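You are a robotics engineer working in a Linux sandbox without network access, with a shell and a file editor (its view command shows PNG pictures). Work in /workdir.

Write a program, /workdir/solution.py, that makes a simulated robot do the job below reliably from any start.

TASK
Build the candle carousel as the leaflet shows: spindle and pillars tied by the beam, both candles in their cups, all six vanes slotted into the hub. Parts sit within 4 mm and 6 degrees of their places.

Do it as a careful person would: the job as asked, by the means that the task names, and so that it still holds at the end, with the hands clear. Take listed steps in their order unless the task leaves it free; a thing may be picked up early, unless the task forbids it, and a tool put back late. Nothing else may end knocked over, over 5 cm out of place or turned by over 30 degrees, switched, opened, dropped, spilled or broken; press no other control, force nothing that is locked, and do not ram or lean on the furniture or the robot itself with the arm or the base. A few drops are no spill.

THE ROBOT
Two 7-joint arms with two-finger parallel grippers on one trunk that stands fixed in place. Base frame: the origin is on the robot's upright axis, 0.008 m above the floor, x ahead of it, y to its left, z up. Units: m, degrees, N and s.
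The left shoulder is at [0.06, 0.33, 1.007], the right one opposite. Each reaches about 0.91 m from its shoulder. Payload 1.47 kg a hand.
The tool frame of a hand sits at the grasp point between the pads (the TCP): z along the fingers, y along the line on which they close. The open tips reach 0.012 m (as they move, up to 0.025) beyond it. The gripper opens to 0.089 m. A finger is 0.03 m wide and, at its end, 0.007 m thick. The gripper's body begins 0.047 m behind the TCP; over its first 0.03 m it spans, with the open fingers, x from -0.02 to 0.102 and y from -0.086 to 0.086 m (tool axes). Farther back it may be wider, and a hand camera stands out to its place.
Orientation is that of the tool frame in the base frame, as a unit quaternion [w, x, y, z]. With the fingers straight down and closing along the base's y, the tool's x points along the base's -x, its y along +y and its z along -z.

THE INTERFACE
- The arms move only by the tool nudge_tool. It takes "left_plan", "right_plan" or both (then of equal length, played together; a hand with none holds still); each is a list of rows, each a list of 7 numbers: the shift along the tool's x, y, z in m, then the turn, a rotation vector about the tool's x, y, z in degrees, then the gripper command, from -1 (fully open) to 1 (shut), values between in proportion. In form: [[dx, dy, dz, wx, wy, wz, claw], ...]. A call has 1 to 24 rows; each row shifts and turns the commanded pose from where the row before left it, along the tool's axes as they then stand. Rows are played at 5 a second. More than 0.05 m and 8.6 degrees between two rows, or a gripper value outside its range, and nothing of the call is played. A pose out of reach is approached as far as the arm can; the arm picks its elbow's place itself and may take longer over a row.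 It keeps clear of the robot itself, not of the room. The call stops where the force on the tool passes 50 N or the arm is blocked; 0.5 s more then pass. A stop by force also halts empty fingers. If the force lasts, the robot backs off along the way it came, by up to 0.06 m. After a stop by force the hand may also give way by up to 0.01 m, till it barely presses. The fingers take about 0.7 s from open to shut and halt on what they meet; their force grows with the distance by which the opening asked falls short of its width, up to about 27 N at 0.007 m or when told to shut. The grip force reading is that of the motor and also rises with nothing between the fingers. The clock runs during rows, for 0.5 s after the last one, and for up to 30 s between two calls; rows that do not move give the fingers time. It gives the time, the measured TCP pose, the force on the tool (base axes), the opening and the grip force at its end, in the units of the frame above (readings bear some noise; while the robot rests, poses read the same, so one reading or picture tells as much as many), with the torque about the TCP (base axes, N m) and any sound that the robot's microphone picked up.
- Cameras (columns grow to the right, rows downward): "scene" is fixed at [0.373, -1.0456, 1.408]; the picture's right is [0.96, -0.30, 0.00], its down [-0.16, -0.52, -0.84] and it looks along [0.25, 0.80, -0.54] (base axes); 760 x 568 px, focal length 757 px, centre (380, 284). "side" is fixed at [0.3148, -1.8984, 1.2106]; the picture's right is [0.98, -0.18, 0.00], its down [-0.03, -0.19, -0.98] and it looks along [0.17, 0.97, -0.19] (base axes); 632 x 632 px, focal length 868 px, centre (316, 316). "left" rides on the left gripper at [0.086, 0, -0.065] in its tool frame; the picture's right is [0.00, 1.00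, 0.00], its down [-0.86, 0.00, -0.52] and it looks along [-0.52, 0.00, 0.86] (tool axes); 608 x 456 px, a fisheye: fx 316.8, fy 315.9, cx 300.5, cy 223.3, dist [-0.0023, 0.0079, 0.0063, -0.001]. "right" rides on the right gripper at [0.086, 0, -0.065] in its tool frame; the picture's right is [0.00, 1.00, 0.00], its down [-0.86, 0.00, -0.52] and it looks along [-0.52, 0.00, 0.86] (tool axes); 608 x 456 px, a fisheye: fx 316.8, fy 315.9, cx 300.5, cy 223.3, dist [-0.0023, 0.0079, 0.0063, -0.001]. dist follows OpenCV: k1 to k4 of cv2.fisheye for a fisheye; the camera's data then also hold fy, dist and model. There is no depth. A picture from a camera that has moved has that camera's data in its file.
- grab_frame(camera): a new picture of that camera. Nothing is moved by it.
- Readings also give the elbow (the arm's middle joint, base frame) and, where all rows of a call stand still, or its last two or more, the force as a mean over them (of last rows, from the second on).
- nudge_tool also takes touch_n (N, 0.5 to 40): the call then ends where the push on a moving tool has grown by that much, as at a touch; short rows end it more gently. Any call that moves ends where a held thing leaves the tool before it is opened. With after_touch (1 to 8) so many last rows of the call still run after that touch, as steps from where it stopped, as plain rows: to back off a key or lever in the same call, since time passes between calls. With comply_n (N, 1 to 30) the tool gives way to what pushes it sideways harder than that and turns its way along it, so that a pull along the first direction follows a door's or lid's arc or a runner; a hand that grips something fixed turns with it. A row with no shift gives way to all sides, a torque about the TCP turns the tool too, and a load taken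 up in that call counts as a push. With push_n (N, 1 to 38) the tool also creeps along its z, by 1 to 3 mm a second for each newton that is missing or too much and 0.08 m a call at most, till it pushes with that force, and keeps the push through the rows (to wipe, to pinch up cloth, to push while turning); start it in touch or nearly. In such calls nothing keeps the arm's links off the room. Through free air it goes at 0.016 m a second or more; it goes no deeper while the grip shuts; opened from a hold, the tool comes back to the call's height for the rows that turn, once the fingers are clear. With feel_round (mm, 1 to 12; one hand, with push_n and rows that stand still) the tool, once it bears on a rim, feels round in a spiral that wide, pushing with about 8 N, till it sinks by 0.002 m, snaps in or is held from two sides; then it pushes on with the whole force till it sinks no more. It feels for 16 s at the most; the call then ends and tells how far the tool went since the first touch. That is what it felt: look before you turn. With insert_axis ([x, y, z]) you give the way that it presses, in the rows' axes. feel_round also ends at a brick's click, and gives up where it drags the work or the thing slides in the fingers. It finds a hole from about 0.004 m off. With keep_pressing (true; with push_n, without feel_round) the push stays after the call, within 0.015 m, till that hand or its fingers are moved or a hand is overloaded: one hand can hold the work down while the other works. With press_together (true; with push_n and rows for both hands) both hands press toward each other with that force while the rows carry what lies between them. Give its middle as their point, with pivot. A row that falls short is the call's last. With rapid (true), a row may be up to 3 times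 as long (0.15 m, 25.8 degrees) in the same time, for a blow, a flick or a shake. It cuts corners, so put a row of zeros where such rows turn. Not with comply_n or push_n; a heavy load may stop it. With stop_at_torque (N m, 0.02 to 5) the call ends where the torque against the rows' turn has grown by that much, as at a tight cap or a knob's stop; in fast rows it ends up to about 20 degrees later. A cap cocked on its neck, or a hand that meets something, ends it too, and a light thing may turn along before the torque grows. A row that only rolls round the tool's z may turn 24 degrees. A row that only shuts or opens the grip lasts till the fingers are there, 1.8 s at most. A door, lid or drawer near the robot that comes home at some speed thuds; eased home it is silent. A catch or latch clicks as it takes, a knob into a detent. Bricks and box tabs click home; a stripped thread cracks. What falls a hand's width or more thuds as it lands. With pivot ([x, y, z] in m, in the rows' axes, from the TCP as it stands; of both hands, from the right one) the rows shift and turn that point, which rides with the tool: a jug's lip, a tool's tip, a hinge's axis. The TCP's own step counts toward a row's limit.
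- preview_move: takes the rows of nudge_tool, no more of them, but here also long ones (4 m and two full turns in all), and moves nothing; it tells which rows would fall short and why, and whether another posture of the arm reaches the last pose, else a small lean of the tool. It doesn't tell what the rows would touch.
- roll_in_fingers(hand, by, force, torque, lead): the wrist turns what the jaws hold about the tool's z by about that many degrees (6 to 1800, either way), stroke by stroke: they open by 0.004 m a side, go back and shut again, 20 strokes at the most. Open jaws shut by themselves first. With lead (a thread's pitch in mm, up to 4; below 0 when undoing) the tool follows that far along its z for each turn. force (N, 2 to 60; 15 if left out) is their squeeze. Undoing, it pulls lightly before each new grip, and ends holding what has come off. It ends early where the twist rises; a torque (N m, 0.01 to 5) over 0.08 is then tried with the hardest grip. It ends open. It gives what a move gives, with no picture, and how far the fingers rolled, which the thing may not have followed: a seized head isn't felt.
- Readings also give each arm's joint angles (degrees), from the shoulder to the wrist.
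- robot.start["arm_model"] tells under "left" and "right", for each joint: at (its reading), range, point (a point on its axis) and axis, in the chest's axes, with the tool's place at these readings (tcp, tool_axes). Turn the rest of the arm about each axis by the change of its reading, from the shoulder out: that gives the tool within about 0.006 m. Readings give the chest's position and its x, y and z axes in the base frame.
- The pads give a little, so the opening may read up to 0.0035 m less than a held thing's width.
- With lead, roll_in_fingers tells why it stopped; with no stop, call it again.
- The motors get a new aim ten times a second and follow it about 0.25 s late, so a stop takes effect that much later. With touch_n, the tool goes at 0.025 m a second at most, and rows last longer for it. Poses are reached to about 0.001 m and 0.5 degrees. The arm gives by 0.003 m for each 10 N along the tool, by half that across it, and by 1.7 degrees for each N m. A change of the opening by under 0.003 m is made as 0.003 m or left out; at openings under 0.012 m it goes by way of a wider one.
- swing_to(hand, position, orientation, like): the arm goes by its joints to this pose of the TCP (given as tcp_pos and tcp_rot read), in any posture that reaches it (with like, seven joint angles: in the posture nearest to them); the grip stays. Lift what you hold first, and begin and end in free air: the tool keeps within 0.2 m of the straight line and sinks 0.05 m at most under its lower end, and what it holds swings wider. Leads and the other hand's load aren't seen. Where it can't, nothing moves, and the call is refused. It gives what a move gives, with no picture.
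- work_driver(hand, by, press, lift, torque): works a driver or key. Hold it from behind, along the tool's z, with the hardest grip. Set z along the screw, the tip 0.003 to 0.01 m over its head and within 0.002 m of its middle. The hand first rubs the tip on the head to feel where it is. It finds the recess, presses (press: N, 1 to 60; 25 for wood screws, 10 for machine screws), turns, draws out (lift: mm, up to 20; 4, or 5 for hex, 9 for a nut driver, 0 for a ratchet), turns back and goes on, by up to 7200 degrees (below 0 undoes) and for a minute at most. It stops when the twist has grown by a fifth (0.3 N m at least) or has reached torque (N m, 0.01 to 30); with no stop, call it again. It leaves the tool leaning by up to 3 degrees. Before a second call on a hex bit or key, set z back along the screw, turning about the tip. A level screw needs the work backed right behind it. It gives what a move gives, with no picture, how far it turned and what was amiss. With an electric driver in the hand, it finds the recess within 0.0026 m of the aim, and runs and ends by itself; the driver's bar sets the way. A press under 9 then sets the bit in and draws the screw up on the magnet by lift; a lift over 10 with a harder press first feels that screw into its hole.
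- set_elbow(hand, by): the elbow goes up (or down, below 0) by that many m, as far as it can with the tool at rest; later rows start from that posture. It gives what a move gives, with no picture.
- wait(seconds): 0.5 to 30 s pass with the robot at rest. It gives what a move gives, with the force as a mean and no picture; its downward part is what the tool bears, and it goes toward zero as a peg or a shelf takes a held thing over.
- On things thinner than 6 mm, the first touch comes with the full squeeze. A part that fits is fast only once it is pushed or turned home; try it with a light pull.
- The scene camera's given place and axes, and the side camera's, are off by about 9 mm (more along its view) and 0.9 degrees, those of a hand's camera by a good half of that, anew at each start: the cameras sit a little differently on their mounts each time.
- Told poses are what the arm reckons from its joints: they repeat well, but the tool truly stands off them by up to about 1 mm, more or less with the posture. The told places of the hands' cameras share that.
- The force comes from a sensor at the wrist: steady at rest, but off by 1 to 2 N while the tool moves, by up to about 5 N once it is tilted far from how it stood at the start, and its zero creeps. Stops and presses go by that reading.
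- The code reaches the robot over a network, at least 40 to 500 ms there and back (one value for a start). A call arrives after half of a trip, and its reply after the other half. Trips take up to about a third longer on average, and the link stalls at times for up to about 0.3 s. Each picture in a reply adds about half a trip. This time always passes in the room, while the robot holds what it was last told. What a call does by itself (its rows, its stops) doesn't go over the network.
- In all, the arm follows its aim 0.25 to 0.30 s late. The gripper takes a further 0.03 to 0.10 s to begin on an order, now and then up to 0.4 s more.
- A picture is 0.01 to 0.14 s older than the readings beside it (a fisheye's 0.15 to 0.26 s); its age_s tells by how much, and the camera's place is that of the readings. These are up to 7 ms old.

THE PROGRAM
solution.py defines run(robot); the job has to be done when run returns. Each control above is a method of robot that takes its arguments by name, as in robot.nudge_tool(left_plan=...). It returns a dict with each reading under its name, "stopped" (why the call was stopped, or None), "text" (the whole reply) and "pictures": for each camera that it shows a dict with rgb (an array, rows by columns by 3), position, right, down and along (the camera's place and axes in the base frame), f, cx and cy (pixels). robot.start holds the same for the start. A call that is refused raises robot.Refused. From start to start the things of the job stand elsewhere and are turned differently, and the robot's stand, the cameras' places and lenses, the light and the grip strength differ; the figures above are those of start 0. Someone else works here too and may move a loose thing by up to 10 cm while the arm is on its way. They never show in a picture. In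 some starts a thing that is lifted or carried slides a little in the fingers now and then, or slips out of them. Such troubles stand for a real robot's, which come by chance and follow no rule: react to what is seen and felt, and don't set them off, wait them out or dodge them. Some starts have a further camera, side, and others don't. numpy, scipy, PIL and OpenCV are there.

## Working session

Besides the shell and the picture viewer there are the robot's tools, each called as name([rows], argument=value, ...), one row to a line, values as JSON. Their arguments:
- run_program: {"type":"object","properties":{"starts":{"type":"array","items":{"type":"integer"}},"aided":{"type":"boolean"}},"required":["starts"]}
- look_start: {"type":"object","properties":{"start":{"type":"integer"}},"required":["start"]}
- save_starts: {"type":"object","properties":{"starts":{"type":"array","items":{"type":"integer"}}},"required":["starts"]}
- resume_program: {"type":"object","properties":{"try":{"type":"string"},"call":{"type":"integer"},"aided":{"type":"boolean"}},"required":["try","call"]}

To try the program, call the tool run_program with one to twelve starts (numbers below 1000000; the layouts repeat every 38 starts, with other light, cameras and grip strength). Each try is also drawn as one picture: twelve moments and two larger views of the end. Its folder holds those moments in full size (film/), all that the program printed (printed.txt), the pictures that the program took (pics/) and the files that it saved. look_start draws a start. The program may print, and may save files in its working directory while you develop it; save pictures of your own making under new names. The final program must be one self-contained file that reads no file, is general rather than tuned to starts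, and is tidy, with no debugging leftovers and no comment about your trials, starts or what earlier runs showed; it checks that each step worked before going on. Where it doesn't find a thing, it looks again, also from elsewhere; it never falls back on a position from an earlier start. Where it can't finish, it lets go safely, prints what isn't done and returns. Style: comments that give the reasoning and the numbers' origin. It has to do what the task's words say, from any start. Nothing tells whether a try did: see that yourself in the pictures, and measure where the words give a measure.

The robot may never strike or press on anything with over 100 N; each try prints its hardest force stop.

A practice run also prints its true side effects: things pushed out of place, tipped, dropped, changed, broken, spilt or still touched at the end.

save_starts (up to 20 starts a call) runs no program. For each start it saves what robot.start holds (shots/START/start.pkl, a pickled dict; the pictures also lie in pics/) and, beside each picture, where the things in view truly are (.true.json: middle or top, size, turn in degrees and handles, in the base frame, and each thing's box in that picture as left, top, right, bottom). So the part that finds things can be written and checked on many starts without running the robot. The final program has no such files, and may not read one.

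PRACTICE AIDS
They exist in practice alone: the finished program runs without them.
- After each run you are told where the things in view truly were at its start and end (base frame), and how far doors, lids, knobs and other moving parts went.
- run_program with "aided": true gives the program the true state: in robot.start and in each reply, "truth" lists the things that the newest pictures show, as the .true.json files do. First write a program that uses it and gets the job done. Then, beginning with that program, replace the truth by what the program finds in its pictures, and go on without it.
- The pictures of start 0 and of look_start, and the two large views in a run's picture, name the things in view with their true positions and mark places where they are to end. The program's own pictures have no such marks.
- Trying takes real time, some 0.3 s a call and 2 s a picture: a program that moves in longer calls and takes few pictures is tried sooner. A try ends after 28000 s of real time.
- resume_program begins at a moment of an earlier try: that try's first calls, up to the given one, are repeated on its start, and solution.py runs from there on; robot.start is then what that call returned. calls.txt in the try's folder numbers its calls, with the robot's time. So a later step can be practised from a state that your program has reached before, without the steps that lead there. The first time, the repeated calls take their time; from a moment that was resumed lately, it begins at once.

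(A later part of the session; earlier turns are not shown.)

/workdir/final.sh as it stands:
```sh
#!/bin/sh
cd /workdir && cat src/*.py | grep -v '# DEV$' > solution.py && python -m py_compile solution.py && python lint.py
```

View /workdir/m.jpg

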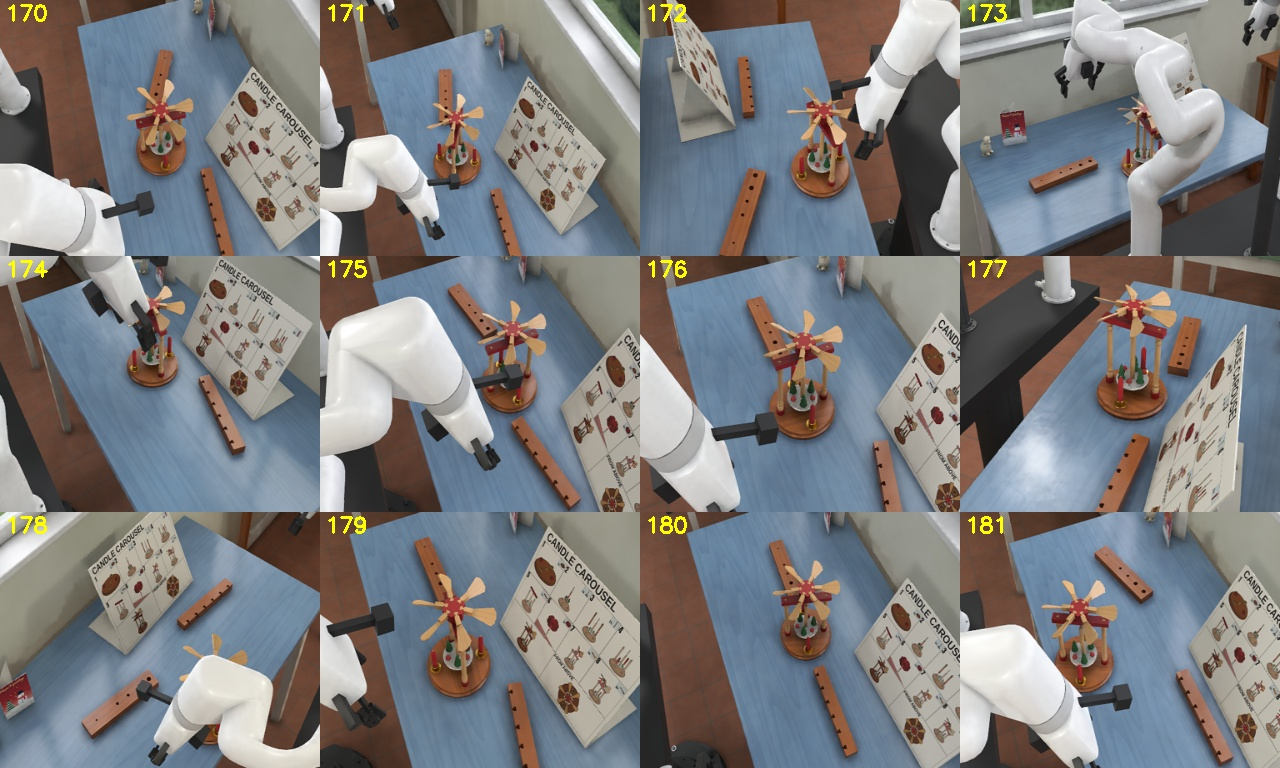

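run_program(starts=[182,183,184,185,186,187,188,189,190,191,192,193])

```text
start 182: the program ran to its end; ended at 1611 s after 788 calls; force stops 0; side effects: none; picture: runs/044_start182/film.png
truly, at the start (base frame, m): carousel base middle [0.686, -0.128, 0.756], turned 8.0 degrees; carousel spindle middle [0.66, 0.341, 0.837], turned -85.0 degrees; carousel pillar middle [0.738, 0.225, 0.83], turned 13.0 degrees; carousel candle middle [0.759, 0.138, 0.778], turned 13.0 degrees; carousel pillar middle [0.749, 0.182, 0.83], turned 13.0 degrees; carousel candle middle [0.769, 0.094, 0.778], turned 13.0 degrees; carousel beam middle [0.612, 0.118, 0.743], turned -87.0 degrees; carousel hub middle [0.539, -0.292, 0.748], turned 85.0 degrees; carousel vane middle [0.71, -0.282, 0.755], turned 174.0 degrees; carousel vane middle [0.705, -0.328, 0.755], turned 174.0 degrees; carousel vane middle [0.699, -0.374, 0.755], turned 174.0 degrees; carousel vane middle [0.694, -0.42, 0.755], turned 174.0 degrees; carousel vane middle [0.689, -0.465, 0.755], turned 174.0 degrees; carousel vane middle [0.551, -0.522, 0.743], turned -151.0 degrees; vane rail middle [0.753, -0.403, 0.75], turned 174.0 degrees
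truly, at the end (base frame, m): carousel base middle [0.685, -0.128, 0.756], turned 8.0 degrees; carousel spindle middle [0.686, -0.128, 0.857], turned -160.0 degrees; carousel pillar middle [0.753, -0.118, 0.841], turned 39.0 degrees; carousel candle middle [0.675, -0.058, 0.793], turned -9.0 degrees; carousel pillar middle [0.618, -0.137, 0.841], turned -9.0 degrees; carousel candle middle [0.695, -0.198, 0.793], turned 82.0 degrees; carousel beam middle [0.686, -0.128, 0.917], turned -172.0 degrees; carousel hub middle [0.686, -0.128, 0.952], turned 127.0 degrees; carousel vane middle [0.648, -0.078, 0.955], turned 127.0 degrees; carousel vane middle [0.749, -0.12, 0.955], turned 7.0 degrees; carousel vane middle [0.725, -0.178, 0.955], turned -53.0 degrees; carousel vane middle [0.624, -0.136, 0.955], turned -173.0 degrees; carousel vane middle [0.711, -0.07, 0.955], turned 67.0 degrees; carousel vane middle [0.662, -0.186, 0.955], turned -113.0 degrees
beam 1 of 1: the beam slipped out of the right hand
The carousel is built.

start 183: the program ran to its end; ended at 1296 s after 723 calls; force stops 0; side effects: none; picture: runs/044_start183/film.png
truly, at the start (base frame, m): carousel base middle [0.635, -0.145, 0.761], turned -163.0 degrees; carousel spindle middle [0.808, 0.135, 0.842], turned -130.0 degrees; carousel pillar middle [0.633, 0.18, 0.835], turned -2.0 degrees; carousel candle middle [0.63, 0.09, 0.783], turned -2.0 degrees; carousel pillar middle [0.631, 0.135, 0.835], turned -2.0 degrees; carousel candle middle [0.628, 0.045, 0.783], turned -2.0 degrees; carousel beam middle [0.467, 0.04, 0.749], turned 9.0 degrees; carousel hub middle [0.416, -0.141, 0.753], turned 68.0 degrees; carousel vane middle [0.654, -0.335, 0.76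], turned 169.0 degrees; carousel vane middle [0.424, -0.272, 0.749], turned -134.0 degrees; carousel vane middle [0.637, -0.425, 0.76], turned 169.0 degrees; carousel vane middle [0.628, -0.47, 0.76], turned 169.0 degrees; carousel vane middle [0.619, -0.515, 0.76], turned 169.0 degrees; carousel vane middle [0.494, -0.571, 0.749], turned 95.0 degrees; carousel parts block middle [0.632, 0.165, 0.754], turned -92.0 degrees; vane rail middle [0.688, -0.458, 0.755], turned 169.0 degrees
truly, at the end (base frame, m): carousel base middle [0.635, -0.145, 0.761], turned -163.0 degrees; carousel spindle middle [0.634, -0.145, 0.862], turned -131.0 degrees; carousel pillar middle [0.57, -0.165, 0.846], turned -30.0 degrees; carousel candle middle [0.613, -0.077, 0.798], turned -16.0 degrees; carousel pillar middle [0.699, -0.125, 0.846], turned -150.0 degrees; carousel candle middle [0.656, -0.213, 0.798], turned -134.0 degrees; carousel beam middle [0.634, -0.145, 0.923], turned 17.0 degrees; carousel hub middle [0.634, -0.144, 0.957], turned 139.0 degrees; carousel vane middle [0.693, -0.123, 0.961], turned 19.0 degrees; carousel vane middle [0.622, -0.206, 0.961], turned -101.0 degrees; carousel vane middle [0.681, -0.186, 0.961], turned -41.0 degrees; carousel vane middle [0.574, -0.165, 0.96], turned -161.0 degrees; carousel vane middle [0.646, -0.082, 0.96], turned 79.0 degrees; carousel vane middle [0.586, -0.103, 0.96], turned 139.0 degrees
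vane 3 of 6: the arm fell short
The carousel is built.

start 184: the program ran to its end; ended at 1452 s after 704 calls; force stops 0; side effects: none; picture: runs/044_start184/film.png
truly, at the start (base frame, m): carousel base middle [0.492, 0.091, 0.764], turned 1.0 degrees; carousel spindle middle [0.625, 0.496, 0.833], turned -141.0 degrees; carousel pillar middle [0.584, 0.406, 0.838], turned 29.0 degrees; carousel candle middle [0.628, 0.327, 0.786], turned 29.0 degrees; carousel pillar middle [0.606, 0.366, 0.838], turned 29.0 degrees; carousel candle middle [0.651, 0.288, 0.786], turned 29.0 degrees; carousel beam middle [0.395, 0.428, 0.751], turned -5.0 degrees; carousel hub middle [0.39, -0.08, 0.756], turned 72.0 degrees; carousel vane middle [0.529, -0.051, 0.763], turned -177.0 degrees; carousel vane middle [0.531, -0.096, 0.763], turned -177.0 degrees; carousel vane middle [0.534, -0.142, 0.763], turned -177.0 degrees; carousel vane middle [0.537, -0.188, 0.763], turned -177.0 degrees; carousel vane middle [0.369, -0.295, 0.751], turned -162.0 degrees; carousel vane middle [0.542, -0.28, 0.763], turned -177.0 degrees; vane rail middle [0.592, -0.162, 0.758], turned -177.0 degrees; candle carousel leaflet middle [0.735, -0.218, 0.877], turned -85.0 degrees
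truly, at the end (base frame, m): carousel base middle [0.492, 0.091, 0.764], turned 1.0 degrees; carousel spindle middle [0.493, 0.091, 0.865], turned -173.0 degrees; carousel pillar middle [0.424, 0.09, 0.849], turned -29.0 degrees; carousel candle middle [0.493, 0.02, 0.801], turned 31.0 degrees; carousel pillar middle [0.56, 0.093, 0.849], turned 166.0 degrees; carousel candle middle [0.49, 0.163, 0.801], turned -15.0 degrees; carousel beam middle [0.493, 0.091, 0.925], turned 1.0 degrees; carousel hub middle [0.494, 0.09, 0.96], turned 1.0 degrees; carousel vane middle [0.431, 0.089, 0.963], turned -179.0 degrees; carousel vane middle [0.524, 0.146, 0.963], turned 61.0 degrees; carousel vane middle [0.557, 0.092, 0.962], turned 1.0 degrees; carousel vane middle [0.461, 0.144, 0.963], turned 121.0 degrees; carousel vane middle [0.527, 0.037, 0.962], turned -59.0 degrees; carousel vane middle [0.463, 0.035, 0.963], turned -119.0 degrees; carousel parts block middle [0.592, 0.392, 0.756], turned -61.0 degrees
spindle 1 of 1: the spindle slipped out of the left hand
The carousel is built.

start 185: the program ran to its end; ended at 1472 s after 737 calls; force stops 0; side effects: none; picture: runs/044_start185/film.png
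truly, at the start (base frame, m): carousel base middle [0.685, -0.072, 0.761], turned -96.0 degrees; carousel spindle middle [0.686, 0.395, 0.83], turned 60.0 degrees; carousel pillar middle [0.72, 0.214, 0.835], turned -6.0 degrees; carousel candle middle [0.711, 0.124, 0.783], turned -6.0 degrees; carousel pillar middle [0.716, 0.169, 0.835], turned -6.0 degrees; carousel candle middle [0.707, 0.08, 0.783], turned -6.0 degrees; carousel beam middle [0.493, 0.276, 0.748], turned 108.0 degrees; carousel hub middle [0.513, -0.192, 0.753], turned 115.0 degrees; carousel vane middle [0.688, -0.265, 0.76], turned -173.0 degrees; carousel vane middle [0.693, -0.311, 0.76], turned -173.0 degrees; carousel vane middle [0.699, -0.356, 0.76], turned -173.0 degrees; carousel vane middle [0.704, -0.402, 0.76], turned -173.0 degrees; carousel vane middle [0.545, -0.38, 0.749], turned -93.0 degrees; carousel vane middle [0.599, -0.492, 0.749], turned 86.0 degrees; vane rail middle [0.758, -0.373, 0.755], turned -173.0 degrees
truly, at the end (base frame, m): carousel base middle [0.685, -0.072, 0.761], turned -96.0 degrees; carousel spindle middle [0.685, -0.071, 0.862], turned -165.0 degrees; carousel pillar middle [0.692, -0.004, 0.846], turned 59.0 degrees; carousel candle middle [0.614, -0.064, 0.798], turned -23.0 degrees; carousel pillar middle [0.678, -0.139, 0.846], turned -13.0 degrees; carousel candle middle [0.755, -0.079, 0.798], turned 77.0 degrees; carousel beam middle [0.685, -0.071, 0.922], turned 84.0 degrees; carousel hub middle [0.685, -0.071, 0.957], turned 83.0 degrees; carousel vane middle [0.635, -0.034, 0.96], turned 143.0 degrees; carousel vane middle [0.678, -0.134, 0.96], turned -97.0 degrees; carousel vane middle [0.736, -0.108, 0.96], turned -37.0 degrees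; carousel vane middle [0.693, -0.009, 0.96], turned 83.0 degrees; carousel vane middle [0.743, -0.046, 0.96], turned 23.0 degrees; carousel vane middle [0.627, -0.096, 0.96], turned -157.0 degrees
The carousel is built.

start 186: the program ran to its end; ended at 1171 s after 642 calls; force stops 0; side effects: none; picture: runs/044_start186/film.png
truly, at the start (base frame, m): carousel base middle [0.439, -0.007, 0.756], turned -162.0 degrees; carousel spindle middle [0.528, 0.357, 0.837], turned -154.0 degrees; carousel pillar middle [0.646, 0.122, 0.83], turned -8.0 degrees; carousel candle middle [0.633, 0.033, 0.778], turned -8.0 degrees; carousel pillar middle [0.64, 0.077, 0.83], turned -8.0 degrees; carousel candle middle [0.627, -0.012, 0.778], turned -8.0 degrees; carousel beam middle [0.454, 0.176, 0.744], turned 4.0 degrees; carousel hub middle [0.474, -0.195, 0.748], turned -115.0 degrees; carousel vane middle [0.586, -0.227, 0.755], turned -174.0 degrees; carousel vane middle [0.591, -0.273, 0.755], turned -174.0 degrees; carousel vane middle [0.596, -0.318, 0.755], turned -174.0 degrees; carousel vane middle [0.601, -0.364, 0.755], turned -174.0 degrees; carousel vane middle [0.606, -0.41, 0.755], turned -174.0 degrees; carousel vane middle [0.505, -0.522, 0.744], turned 50.0 degrees; vane rail middle [0.655, -0.335, 0.75], turned -174.0 degrees; carousel parts block middle [0.644, 0.107, 0.749], turned -98.0 degrees
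truly, at the end (base frame, m): carousel base middle [0.439, -0.007, 0.756], turned -162.0 degrees; carousel spindle middle [0.439, -0.007, 0.857], turned 85.0 degrees; carousel pillar middle [0.374, -0.027, 0.841], turned 41.0 degrees; carousel candle middle [0.461, -0.074, 0.793], turned 54.0 degrees; carousel pillar middle [0.504, 0.014, 0.841], turned 145.0 degrees; carousel candle middle [0.418, 0.061, 0.793], turned 70.0 degrees; carousel beam middle [0.44, -0.006, 0.918], turned 18.0 degrees; carousel hub middle [0.439, -0.007, 0.952], turned -163.0 degrees; carousel vane middle [0.485, -0.05, 0.955], turned -42.0 degrees; carousel vane middle [0.379, -0.026, 0.955], turned -163.0 degrees; carousel vane middle [0.453, 0.054, 0.956], turned 77.0 degrees; carousel vane middle [0.499, 0.012, 0.956], turned 18.0 degrees; carousel vane middle [0.392, 0.035, 0.955], turned 137.0 degrees; carousel vane middle [0.425, -0.069, 0.955], turned -103.0 degrees
The carousel is built.

start 187: the program ran to its end; ended at 1250 s after 700 calls; force stops 0; side effects: none; picture: runs/044_start187/film.png
truly, at the start (base frame, m): carousel base middle [0.576, -0.105, 0.752], turned -173.0 degrees; carousel spindle middle [0.752, 0.295, 0.833], turned 159.0 degrees; carousel pillar middle [0.723, 0.19, 0.826], turned 3.0 degrees; carousel candle middle [0.728, 0.1, 0.774], turned 3.0 degrees; carousel pillar middle [0.726, 0.145, 0.826], turned 3.0 degrees; carousel candle middle [0.73, 0.055, 0.774], turned 3.0 degrees; carousel beam middle [0.515, 0.192, 0.739], turned 69.0 degrees; carousel hub middle [0.395, -0.349, 0.744], turned 44.0 degrees; carousel vane middle [0.588, -0.249, 0.751], turned -178.0 degrees; carousel vane middle [0.59, -0.295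, 0.751], turned -178.0 degrees; carousel vane middle [0.486, -0.358, 0.74], turned -92.0 degrees; carousel vane middle [0.594, -0.387, 0.751], turned -178.0 degrees; carousel vane middle [0.511, -0.492, 0.74], turned -78.0 degrees; carousel vane middle [0.697, -0.565, 0.74], turned -180.0 degrees; vane rail middle [0.65, -0.362, 0.746], turned -178.0 degrees
truly, at the end (base frame, m): carousel base middle [0.577, -0.105, 0.752], turned -173.0 degrees; carousel spindle middle [0.577, -0.105, 0.853], turned 118.0 degrees; carousel pillar middle [0.644, -0.097, 0.837], turned -5.0 degrees; carousel candle middle [0.586, -0.176, 0.789], turned 116.0 degrees; carousel pillar middle [0.509, -0.114, 0.837], turned -21.0 degrees; carousel candle middle [0.568, -0.035, 0.789], turned -20.0 degrees; carousel beam middle [0.577, -0.105, 0.913], turned 8.0 degrees; carousel hub middle [0.576, -0.105, 0.948], turned -173.0 degrees; carousel vane middle [0.552, -0.163, 0.951], turned -113.0 degrees; carousel vane middle [0.638, -0.097, 0.951], turned 7.0 degrees; carousel vane middle [0.6, -0.047, 0.951], turned 67.0 degrees; carousel vane middle [0.538, -0.055, 0.951], turned 127.0 degrees; carousel vane middle [0.513, -0.113, 0.951], turned -173.0 degrees; carousel vane middle [0.614, -0.155, 0.951], turned -53.0 degrees
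The carousel is built.

start 188: the program ran to its end; ended at 1306 s after 690 calls; force stops 0; side effects: none; picture: runs/044_start188/film.png
truly, at the start (base frame, m): carousel base middle [0.665, 0.011, 0.757], turned -164.0 degrees; carousel spindle middle [0.593, 0.515, 0.838], turned 19.0 degrees; carousel pillar middle [0.766, 0.358, 0.831], turned -10.0 degrees; carousel candle middle [0.75, 0.27, 0.779], turned -10.0 degrees; carousel pillar middle [0.758, 0.314, 0.831], turned -10.0 degrees; carousel candle middle [0.743, 0.225, 0.779], turned -10.0 degrees; carousel beam middle [0.482, 0.266, 0.744], turned -120.0 degrees; carousel hub middle [0.488, -0.171, 0.749], turned 165.0 degrees; carousel vane middle [0.72, -0.156, 0.756], turned -177.0 degrees; carousel vane middle [0.598, -0.196, 0.745], turned -108.0 degrees; carousel vane middle [0.724, -0.248, 0.756], turned -177.0 degrees; carousel vane middle [0.726, -0.294, 0.756], turned -177.0 degrees; carousel vane middle [0.728, -0.34, 0.756], turned -177.0 degrees; carousel vane middle [0.545, -0.326, 0.745], turned -97.0 degrees
truly, at the end (base frame, m): carousel base middle [0.665, 0.011, 0.757], turned -164.0 degrees; carousel spindle middle [0.666, 0.011, 0.858], turned -32.0 degrees; carousel pillar middle [0.6, -0.007, 0.842], turned -40.0 degrees; carousel candle middle [0.646, 0.079, 0.794], turned -40.0 degrees; carousel pillar middle [0.731, 0.029, 0.842], turned -174.0 degrees; carousel candle middle [0.684, -0.058, 0.794], turned -54.0 degrees; carousel beam middle [0.666, 0.011, 0.918], turned -164.0 degrees; carousel hub middle [0.667, 0.011, 0.953], turned -165.0 degrees; carousel vane middle [0.65, -0.05, 0.956], turned -105.0 degrees; carousel vane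 middle [0.623, 0.056, 0.956], turned 135.0 degrees; carousel vane middle [0.728, 0.027, 0.956], turned 15.0 degrees; carousel vane middle [0.606, -0.005, 0.956], turned -165.0 degrees; carousel vane middle [0.711, -0.034, 0.956], turned -45.0 degrees; carousel vane middle [0.683, 0.072, 0.956], turned 75.0 degrees
The carousel is built.

start 189: the program ran to its end; ended at 1670 s after 766 calls; force stops 0; side effects: none; picture: runs/044_start189/film.png
truly, at the start (base frame, m): carousel base middle [0.551, 0.011, 0.759], turned -84.0 degrees; carousel spindle middle [0.811, 0.304, 0.84], turned -139.0 degrees; carousel pillar middle [0.602, 0.289, 0.833], turned -1.0 degrees; carousel candle middle [0.6, 0.199, 0.781], turned -1.0 degrees; carousel pillar middle [0.601, 0.244, 0.833], turned -1.0 degrees; carousel candle middle [0.599, 0.154, 0.781], turned -1.0 degrees; carousel beam middle [0.496, 0.221, 0.747], turned -83.0 degrees; carousel hub middle [0.402, -0.182, 0.751], turned -71.0 degrees; carousel vane middle [0.709, -0.156, 0.747], turned 92.0 degrees; carousel vane middle [0.507, -0.155, 0.747], turned 167.0 degrees; carousel vane middle [0.583, -0.275, 0.758], turned -179.0 degrees; carousel vane middle [0.584, -0.321, 0.758], turned -179.0 degrees; carousel vane middle [0.585, -0.367, 0.758], turned -179.0 degrees; carousel vane middle [0.453, -0.397, 0.747], turned 137.0 degrees; vane rail middle [0.641, -0.297, 0.753], turned -179.0 degrees
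truly, at the end (base frame, m): carousel base middle [0.551, 0.011, 0.759], turned -84.0 degrees; carousel spindle middle [0.551, 0.011, 0.86], turned -176.0 degrees; carousel pillar middle [0.544, 0.079, 0.844], turned -39.0 degrees; carousel candle middle [0.481, 0.004, 0.796], turned -10.0 degrees; carousel pillar middle [0.558, -0.057, 0.844], turned -10.0 degrees; carousel candle middle [0.622, 0.018, 0.796], turned 36.0 degrees; carousel beam middle [0.552, 0.011, 0.921], turned 96.0 degrees; carousel hub middle [0.551, 0.011, 0.955], turned -87.0 degrees; carousel vane middle [0.547, 0.074, 0.958], turned 93.0 degrees; carousel vane middle [0.494, 0.039, 0.958], turned 153.0 degrees; carousel vane middle [0.555, -0.052, 0.958], turned -87.0 degrees; carousel vane middle [0.498, -0.024, 0.958], turned -147.0 degrees; carousel vane middle [0.603, 0.046, 0.958], turned 33.0 degrees; carousel vane middle [0.607, -0.017, 0.958], turned -27.0 degrees
beam 1 of 1: the beam slipped out of the left hand
vane 1 of 6: the vane slipped out of the right hand
The carousel is built.

start 190: the program ran to its end; ended at 766 s after 394 calls; force stops 0; side effects: none; picture: runs/044_start190/film.png
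truly, at the start (base frame, m): carousel base middle [0.583, -0.128, 0.757], turned 5.0 degrees; carousel spindle middle [0.857, 0.291, 0.838], turned 112.0 degrees; carousel pillar middle [0.688, 0.247, 0.831], turned -2.0 degrees; carousel candle middle [0.685, 0.157, 0.779], turned -2.0 degrees; carousel pillar middle [0.686, 0.202, 0.831], turned -2.0 degrees; carousel candle middle [0.684, 0.112, 0.779], turned -2.0 degrees; carousel beam middle [0.551, 0.228, 0.745], turned 13.0 degrees; carousel hub middle [0.487, -0.302, 0.749], turned 137.0 degrees; carousel vane middle [0.653, -0.303, 0.757], turned 175.0 degrees; carousel vane middle [0.649, -0.349, 0.757], turned 175.0 degrees; carousel vane middle [0.645, -0.395, 0.757], turned 175.0 degrees; carousel vane middle [0.641, -0.441, 0.757], turned 175.0 degrees; carousel vane middle [0.637, -0.486, 0.757], turned 175.0 degrees; carousel vane middle [0.548, -0.473, 0.745], turned 98.0 degrees
truly, at the end (base frame, m): carousel base middle [0.583, -0.128, 0.757], turned 5.0 degrees; carousel spindle middle [0.583, -0.127, 0.858], turned 71.0 degrees; carousel pillar middle [0.857, -0.127, 0.748], turned 128.0 degrees; carousel candle middle [0.685, 0.157, 0.779], turned -2.0 degrees; carousel pillar middle [0.65, -0.122, 0.843], turned 63.0 degrees; carousel candle middle [0.684, 0.112, 0.779], turned -2.0 degrees; carousel beam middle [0.551, 0.228, 0.745], turned 13.0 degrees; carousel hub middle [0.487, -0.302, 0.749], turned 137.0 degrees; carousel vane middle [0.653, -0.303, 0.757], turned 175.0 degrees; carousel vane middle [0.649, -0.349, 0.757], turned 175.0 degrees; carousel vane middle [0.645, -0.395, 0.757], turned 175.0 degrees; carousel vane middle [0.641, -0.441, 0.757], turned 175.0 degrees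; carousel vane middle [0.637, -0.486, 0.757], turned 175.0 degrees; carousel vane middle [0.548, -0.473, 0.745], turned 98.0 degrees
pillar 1 of 2: the pillar does not seem to sit right
pillar 2 of 2: no hand can take the pillar where it lies
pillar 2 of 2: no hand can take the pillar where it lies
pillar 2 of 2: no hand can take the pillar where it lies
pillar 2 of 2: no hand can take the pillar where it lies
pillar 2 of 2: no hand can take the pillar where it lies
pillar 2 of 2: no hand can take the pillar where it lies
pillar 2 of 2: no hand can take the pillar where it lies
pillar 2 of 2: no hand can take the pillar where it lies
Not done: pillar 2 of 2, candle 1 of 2, candle 2 of 2, beam 1 of 1, hub 1 of 1, vane 1 of 6, vane 2 of 6, vane 3 of 6, vane 4 of 6, vane 5 of 6, vane 6 of 6.

start 191: the program ran to its end; ended at 1419 s after 714 calls; force stops 0; side effects: none; picture: runs/044_start191/film.png
truly, at the start (base frame, m): carousel base middle [0.661, -0.007, 0.759], turned -97.0 degrees; carousel spindle middle [0.564, 0.476, 0.84], turned 120.0 degrees; carousel pillar middle [0.762, 0.313, 0.833], turned -26.0 degrees; carousel candle middle [0.722, 0.232, 0.781], turned -26.0 degrees; carousel pillar middle [0.742, 0.273, 0.833], turned -26.0 degrees; carousel candle middle [0.702, 0.192, 0.781], turned -26.0 degrees; carousel beam middle [0.555, 0.215, 0.747], turned -111.0 degrees; carousel hub middle [0.485, -0.136, 0.751], turned -126.0 degrees; carousel vane middle [0.608, -0.181, 0.758], turned 173.0 degrees; carousel vane middle [0.603, -0.227, 0.758], turned 173.0 degrees; carousel vane middle [0.597, -0.272, 0.758], turned 173.0 degrees; carousel vane middle [0.592, -0.318, 0.758], turned 173.0 degrees; carousel vane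 middle [0.586, -0.364, 0.758], turned 173.0 degrees; carousel vane middle [0.431, -0.448, 0.747], turned 32.0 degrees; vane rail middle [0.651, -0.302, 0.753], turned 173.0 degrees
truly, at the end (base frame, m): carousel base middle [0.661, -0.007, 0.759], turned -97.0 degrees; carousel spindle middle [0.661, -0.007, 0.86], turned 66.0 degrees; carousel pillar middle [0.653, -0.074, 0.844], turned 4.0 degrees; carousel candle middle [0.591, 0.001, 0.796], turned -33.0 degrees; carousel pillar middle [0.669, 0.061, 0.844], turned -123.0 degrees; carousel candle middle [0.732, -0.015, 0.796], turned 43.0 degrees; carousel beam middle [0.661, -0.007, 0.921], turned -97.0 degrees; carousel hub middle [0.661, -0.008, 0.955], turned 84.0 degrees; carousel vane middle [0.719, 0.017, 0.959], turned 24.0 degrees; carousel vane middle [0.712, -0.045, 0.958], turned -36.0 degrees; carousel vane middle [0.61, 0.029, 0.959], turned 144.0 degrees; carousel vane middle [0.604, -0.034, 0.958], turned -156.0 degrees; carousel vane middle [0.668, 0.055, 0.959], turned 84.0 degrees; carousel vane middle [0.654, -0.071, 0.958], turned -96.0 degrees
beam 1 of 1: the beam slipped out of the right hand
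hub 1 of 1: the hub is not where it was
The carousel is built.

start 192: the program ran to its end; ended at 1393 s after 717 calls; force stops 0; side effects: none; picture: runs/044_start192/film.png
truly, at the start (base frame, m): carousel base middle [0.631, 0.048, 0.768], turned -2.0 degrees; carousel spindle middle [0.587, 0.525, 0.849], turned -73.0 degrees; carousel pillar middle [0.702, 0.339, 0.842], turned 9.0 degrees; carousel candle middle [0.716, 0.25, 0.79], turned 9.0 degrees; carousel pillar middle [0.709, 0.294, 0.842], turned 9.0 degrees; carousel candle middle [0.723, 0.205, 0.79], turned 9.0 degrees; carousel beam middle [0.562, 0.27, 0.756], turned -21.0 degrees; carousel hub middle [0.509, -0.127, 0.76], turned 28.0 degrees; carousel vane middle [0.679, -0.131, 0.767], turned 179.0 degrees; carousel vane middle [0.678, -0.177, 0.767], turned 179.0 degrees; carousel vane middle [0.678, -0.223, 0.767], turned 179.0 degrees; carousel vane middle [0.817, -0.287, 0.756], turned -82.0 degrees; carousel vane middle [0.677, -0.315, 0.767], turned 179.0 degrees; carousel vane middle [0.555, -0.418, 0.756], turned -49.0 degrees; vane rail middle [0.734, -0.246, 0.762], turned 179.0 degrees; carousel parts block middle [0.705, 0.324, 0.761], turned -81.0 degrees
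truly, at the end (base frame, m): carousel base middle [0.631, 0.048, 0.768], turned -2.0 degrees; carousel spindle middle [0.631, 0.048, 0.869], turned -124.0 degrees; carousel pillar middle [0.699, 0.046, 0.853], turned 8.0 degrees; carousel candle middle [0.633, 0.119, 0.805], turned 143.0 degrees; carousel pillar middle [0.563, 0.05, 0.853], turned -22.0 degrees; carousel candle middle [0.629, -0.023, 0.805], turned -23.0 degrees; carousel beam middle [0.631, 0.048, 0.93], turned -2.0 degrees; carousel hub middle [0.632, 0.048, 0.964], turned -64.0 degrees; carousel vane middle [0.66, -0.009, 0.967], turned -64.0 degrees; carousel vane middle [0.604, 0.104, 0.967], turned 116.0 degrees; carousel vane middle [0.569, 0.051, 0.967], turned 176.0 degrees; carousel vane middle [0.597, -0.005, 0.967], turned -124.0 degrees; carousel vane middle [0.667, 0.1, 0.967], turned 56.0 degrees; carousel vane middle [0.695, 0.044, 0.967], turned -4.0 degrees
vane 1 of 6: something came up with the vane
The carousel is built.

start 193: the program ran to its end; ended at 1131 s after 634 calls; force stops 0; side effects: none; picture: runs/044_start193/film.png
truly, at the start (base frame, m): carousel base middle [0.565, 0.042, 0.765], turned -83.0 degrees; carousel spindle middle [0.704, 0.468, 0.846], turned 15.0 degrees; carousel pillar middle [0.555, 0.336, 0.839], turned -5.0 degrees; carousel candle middle [0.546, 0.246, 0.787], turned -5.0 degrees; carousel pillar middle [0.55, 0.291, 0.839], turned -5.0 degrees; carousel candle middle [0.542, 0.201, 0.787], turned -5.0 degrees; carousel beam middle [0.41, 0.287, 0.753], turned 77.0 degrees; carousel hub middle [0.409, -0.138, 0.757], turned 57.0 degrees; carousel vane middle [0.526, -0.16, 0.764], turned 168.0 degrees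; carousel vane middle [0.65, -0.234, 0.753], turned -101.0 degrees; carousel vane middle [0.507, -0.25, 0.764], turned 168.0 degrees; carousel vane middle [0.498, -0.295, 0.764], turned 168.0 degrees; carousel vane middle [0.489, -0.34, 0.764], turned 168.0 degrees; carousel vane middle [0.479, -0.385, 0.764], turned 168.0 degrees; vane rail middle [0.558, -0.284, 0.759], turned 168.0 degrees; carousel parts block middle [0.553, 0.321, 0.758], turned -95.0 degrees
truly, at the end (base frame, m): carousel base middle [0.565, 0.042, 0.765], turned -83.0 degrees; carousel spindle middle [0.565, 0.042, 0.866], turned -15.0 degrees; carousel pillar middle [0.557, 0.109, 0.85], turned 57.0 degrees; carousel candle middle [0.636, 0.051, 0.802], turned -43.0 degrees; carousel pillar middle [0.574, -0.026, 0.85], turned -29.0 degrees; carousel candle middle [0.495, 0.033, 0.802], turned 2.0 degrees; carousel beam middle [0.565, 0.041, 0.927], turned -83.0 degrees; carousel hub middle [0.564, 0.042, 0.961], turned 97.0 degrees; carousel vane middle [0.557, 0.105, 0.964], turned 97.0 degrees; carousel vane middle [0.622, 0.018, 0.965], turned -23.0 degrees; carousel vane middle [0.614, 0.08, 0.965], turned 37.0 degrees; carousel vane middle [0.572, -0.02, 0.965], turned -83.0 degrees; carousel vane middle [0.506, 0.067, 0.964], turned 157.0 degrees; carousel vane middle [0.514, 0.005, 0.964], turned -143.0 degrees; carousel parts block middle [0.553, 0.321, 0.758], turned -95.0 degrees; vane rail middle [0.559, -0.285, 0.759], turned 169.0 degrees
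The carousel is built.
```

```bash
cd /workdir; ls runs/044_start190/pics | grep -v json | tr '\n' ' ' | sed 's/.png//g' | cut -c1-700; echo; sed -n 78,135p runs/044_start190/calls.txt | awk '{printf "%s:%s:%s ",$1,$2,substr($4,1,5)}'
```

```text
000_left 000_right 000_scene 000_side 010_left 013_left 017_left 022_right 026_right 030_right 041_left 055_right 061_right 064_left 069_left 070_right 074_left 075_right 089_left 102_right 107_right 109_left 125_right 130_right 132_left 137_left 138_right 142_left 143_right 153_left 158_left 162_left 169_right 173_right 177_right 184_left 188_left 194_right 198_right 207_right 221_left 227_left 229_right 236_left 237_right 242_left 243_right 253_left 256_left 259_left 265_right 269_right 272_right 278_left 282_left 286_left 291_right 296_right 300_right 306_left 310_left 315_right 319_right 325_left 328_left 331_left 335_right 338_right 341_right 347_left 351_left 355_left 360_right 364_rig

78:152.6:swing 79:156.1:nudge 80:160.2:swing 81:161.3:wait 82:161.4:grab_ 83:166.8:swing 84:167.9:swing 85:169.0:wait 86:169.2:grab_ 87:170.3:wait 88:170.5:grab_ 89:171.9:nudge 90:174.2:nudge 91:175.7:nudge 92:176.6:nudge 93:178.9:nudge 94:180.4:nudge 95:181.3:nudge 96:183.7:nudge 97:185.2:nudge 98:186.1:nudge 99:188.3:nudge 100:189.8:nudge 101:191.8:wait 102:191.9:grab_ 103:196.2:swing 104:199.0:swing 105:200.1:wait 106:200.2:grab_ 107:201.4:wait 108:201.6:grab_ 109:202.9:nudge 110:206.4:nudge 111:207.5:wait 112:207.6:grab_ 113:207.8:grab_ 114:209.3:nudge 115:211.2:nudge 116:212.3:wait 117:212.4:grab_ 118:212.6:grab_ 119:214.9:nudge 120:216.6:swing 121:219.0:swing 122:220.9:swing 123:222.7:swing 124:224.8:nudge 125:226.9:swing 126:228.1:wait 127:228.2:grab_ 128:230.4:swing 129:233.2:swing 130:234.3:wait 131:234.4:grab_ 132:235.8:swing 133:238.0:swing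 134:239.1:wait 135:239.2:grab_ 
```

View /workdir/runs/044_start190/film.png

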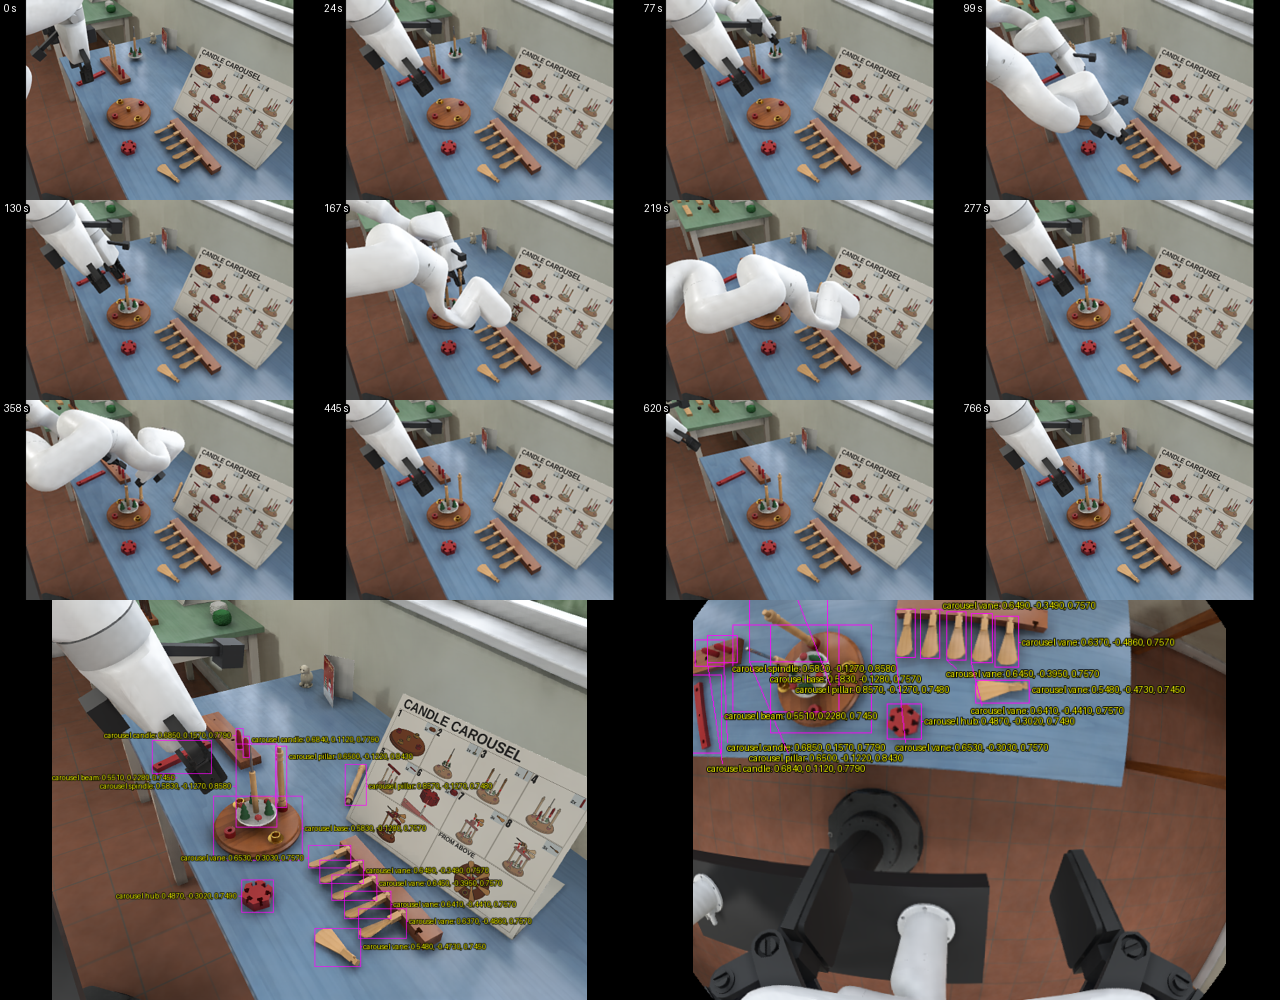

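```bash
cd /workdir && python - <<'E'
import cv2,json,numpy as np
ims=[]
for n in '107_right 125_right 130_right 138_right 143_right 109_left 132_left 137_left 142_left'.split():
    im=cv2.imread(f'runs/044_start190/pics/{n}.png'); c=json.load(open(f'runs/044_start190/pics/{n}.json'))
    d=np.array([0.6507,-0.122,0.757-0.019+0.040])-c['position']; v=np.array([d@c['right'],d@c['down'],d@c['along']])
    th=np.arctan2(np.hypot(*v[:2]),v[2]); p=v[:2]/np.hypot(*v[:2])*th*c['f']+[c['cx'],c['cy']]
    cr=cv2.getRectSubPix(im,(110,130),tuple(p)); cr=cv2.resize(cr,None,fx=2.6,fy=2.6,interpolation=cv2.INTER_CUBIC); cv2.putText(cr,n,(5,20),0,.6,(0,255,255),2); ims.append(cr)
    if 'left' in n: print(n,c['position'])
ims.append(ims[0]*0)
cv2.imwrite('m.jpg',np.vstack([np.hstack(ims[:5]),np.hstack(ims[5:])]))
E
```

```text
109_left [0.6532, -0.1509, 0.9913]
132_left [0.653, -0.1527, 0.9946]
137_left [0.6526, -0.1522, 0.974]
142_left [0.6506, -0.122, 1.0187]
```

View /workdir/m.jpg

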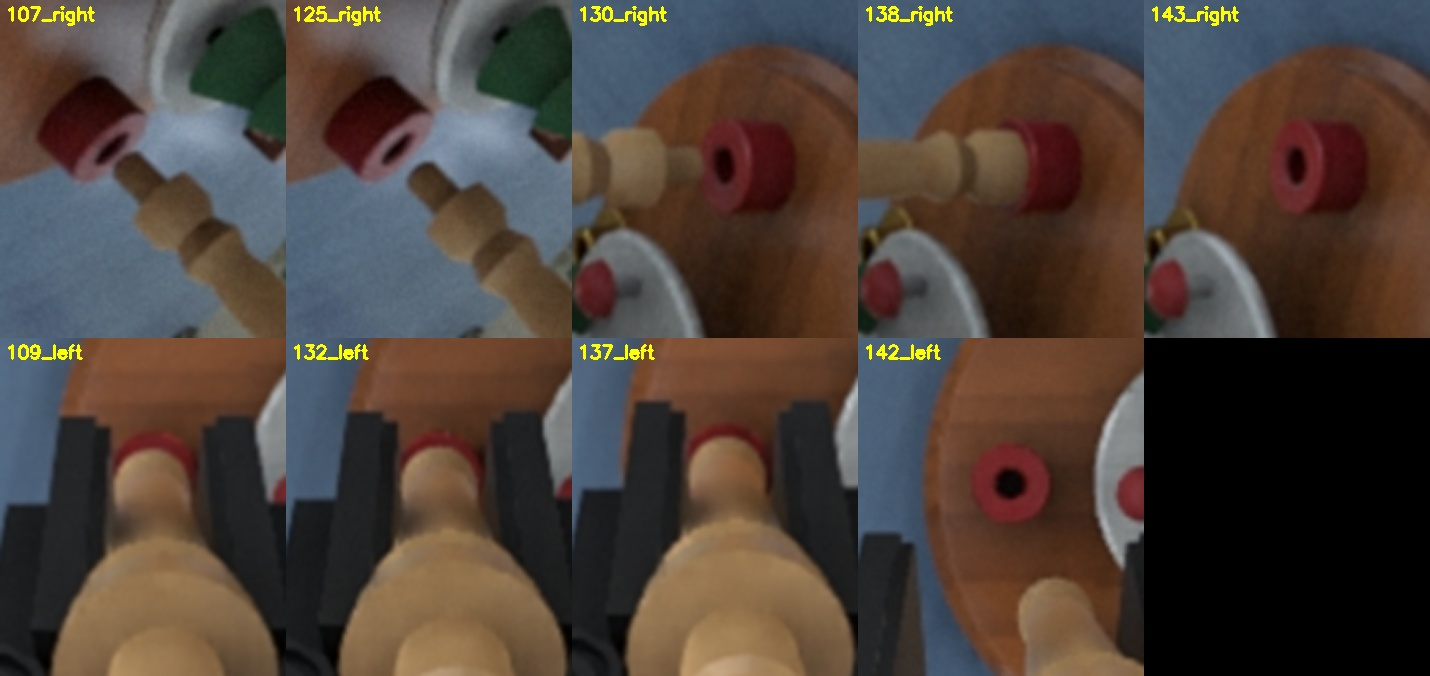

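```bash
cd /workdir && python - <<'E'
import cv2,json,numpy as np
ims=[]
for n in '089_left 137_left 142_left 138_right 143_right 153_left'.split():
    im=cv2.imread(f'runs/044_start190/pics/{n}.png'); im=(255*(im/255)**0.7).astype(np.uint8); cv2.putText(im,n,(5,20),0,.6,(0,255,255),2); ims.append(im)
    c=json.load(open(f'runs/044_start190/pics/{n}.json'))
    if 'left' in n: print(n,c['along'],c['right'])
cv2.imwrite('m.jpg',np.vstack([np.hstack(ims[:3]),np.hstack(ims[3:])]))
E
grep -h 'PLAN pillar' runs/04[1]_*/log.txt runs/037_*/log.txt runs/03[02]_*/log.txt | awk '{print $7}' | sort | uniq -c
```

```text
089_left [-0.0125, -0.0651, -0.9978] [-0.9659, 0.2592, -0.0048]
137_left [0.006, -0.0663, -0.9978] [-0.9968, -0.0807, -0.0007]
142_left [-0.0013, -0.061, -0.9982] [-0.9968, -0.0806, 0.0061]
153_left [-0.089, 0.0527, -0.9947] [-0.4972, -0.8677, -0.0016]
     57 35
      8 50
     30 65
      2 75
```

View /workdir/m.jpg

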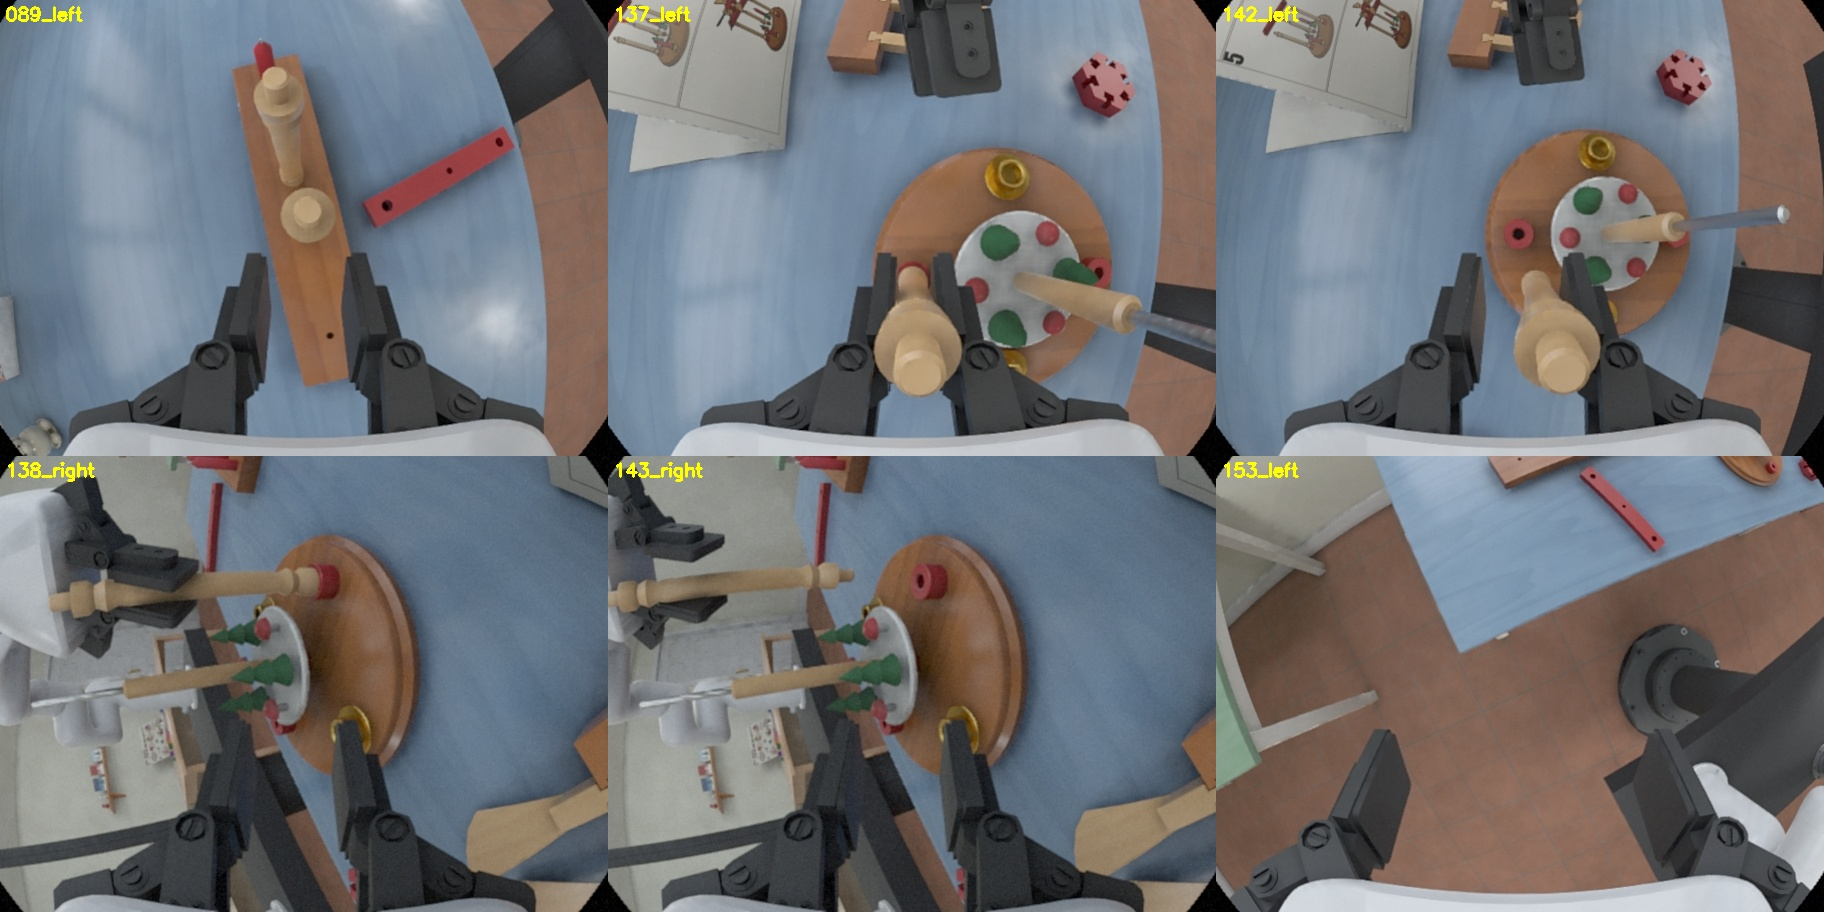

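```bash
cd /workdir; cat > solution.py <<'E'
import cv2, numpy as np
def run(robot):
    ims=[]
    def show(n,r):
        r=robot.wait(seconds=0.5)
        print(n,r['left_tcp_pos'],r['left_ft_force'],r['left_torque'],r['left_finger_gap'],r['left_grasp_force'])
        a=robot.grab_frame(camera='left')['pictures']['left']['rgb'][220:440,180:420,::-1]
        b=robot.grab_frame(camera='right')['pictures']['right']['rgb'][20:200,0:360,::-1]
        im=np.vstack([cv2.resize(a,(360,330)),b]); im=(255*(im/255)**0.7).astype(np.uint8); cv2.putText(im,str(n),(5,20),0,.6,(0,255,255),2); ims.append(im)
    gap=lambda g: robot.nudge_tool(left_plan=[[0,0,0,0,0,0,1-2*g/88.9]])
    show('held',None)
    for g in (20,30,0,30): show(g,gap(g))
    cv2.imwrite('x.jpg',np.hstack(ims))
E
```

```text
(no output)
```

resume_program(try="044_start190", call=113)

```text
start 190: the program ran to its end; ended at 220 s after 19 calls; force stops 0; side effects: none; picture: runs/045_start190/film.png
truly, at the start (base frame, m): carousel base middle [0.583, -0.128, 0.757], turned 5.0 degrees; carousel spindle middle [0.857, 0.291, 0.838], turned 112.0 degrees; carousel pillar middle [0.688, 0.247, 0.831], turned -2.0 degrees; carousel candle middle [0.685, 0.157, 0.779], turned -2.0 degrees; carousel pillar middle [0.686, 0.202, 0.831], turned -2.0 degrees; carousel candle middle [0.684, 0.112, 0.779], turned -2.0 degrees; carousel beam middle [0.551, 0.228, 0.745], turned 13.0 degrees; carousel hub middle [0.487, -0.302, 0.749], turned 137.0 degrees; carousel vane middle [0.653, -0.303, 0.757], turned 175.0 degrees; carousel vane middle [0.649, -0.349, 0.757], turned 175.0 degrees; carousel vane middle [0.645, -0.395, 0.757], turned 175.0 degrees; carousel vane middle [0.641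, -0.441, 0.757], turned 175.0 degrees; carousel vane middle [0.637, -0.486, 0.757], turned 175.0 degrees; carousel vane middle [0.548, -0.473, 0.745], turned 98.0 degrees
truly, at the end (base frame, m): carousel base middle [0.583, -0.128, 0.757], turned 5.0 degrees; carousel spindle middle [0.583, -0.127, 0.858], turned 71.0 degrees; carousel pillar middle [0.65, -0.122, 0.843], turned 19.0 degrees; carousel candle middle [0.685, 0.157, 0.779], turned -2.0 degrees; carousel pillar middle [0.687, 0.202, 0.831], turned -2.0 degrees; carousel candle middle [0.684, 0.112, 0.779], turned -2.0 degrees; carousel beam middle [0.551, 0.228, 0.745], turned 13.0 degrees; carousel hub middle [0.487, -0.302, 0.749], turned 137.0 degrees; carousel vane middle [0.653, -0.303, 0.757], turned 175.0 degrees; carousel vane middle [0.649, -0.349, 0.757], turned 175.0 degrees; carousel vane middle [0.645, -0.395, 0.757], turned 175.0 degrees; carousel vane middle [0.641, -0.441, 0.757], turned 175.0 degrees; carousel vane middle [0.637, -0.486, 0.757], turned 175.0 degrees; carousel vane middle [0.548, -0.473, 0.745], turned 98.0 degrees; vane rail middle [0.7, -0.423, 0.751], turned 175.0 degrees; candle carousel leaflet middle [0.881, -0.412, 0.871], turned -83.0 degrees
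held [0.6499, -0.1168, 0.8722] [-0.4, -0.7, 0.5] [0.09, -0.04, 0.04] 0.0135 21.5
20 [0.65, -0.1168, 0.8722] [-0.3, -0.8, 0.4] [0.13, -0.03, 0.03] 0.0197 0.1
30 [0.65, -0.1168, 0.8721] [-0.1, -0.7, 0.4] [0.12, -0.01, 0.01] 0.0297 0.0
0 [0.6501, -0.1168, 0.8722] [0.0, -0.6, 0.4] [0.08, -0.01, 0.01] 0.0135 21.9
30 [0.6501, -0.1168, 0.8722] [-0.2, -0.6, 0.5] [0.1, -0.02, 0.03] 0.0297 0.1
```

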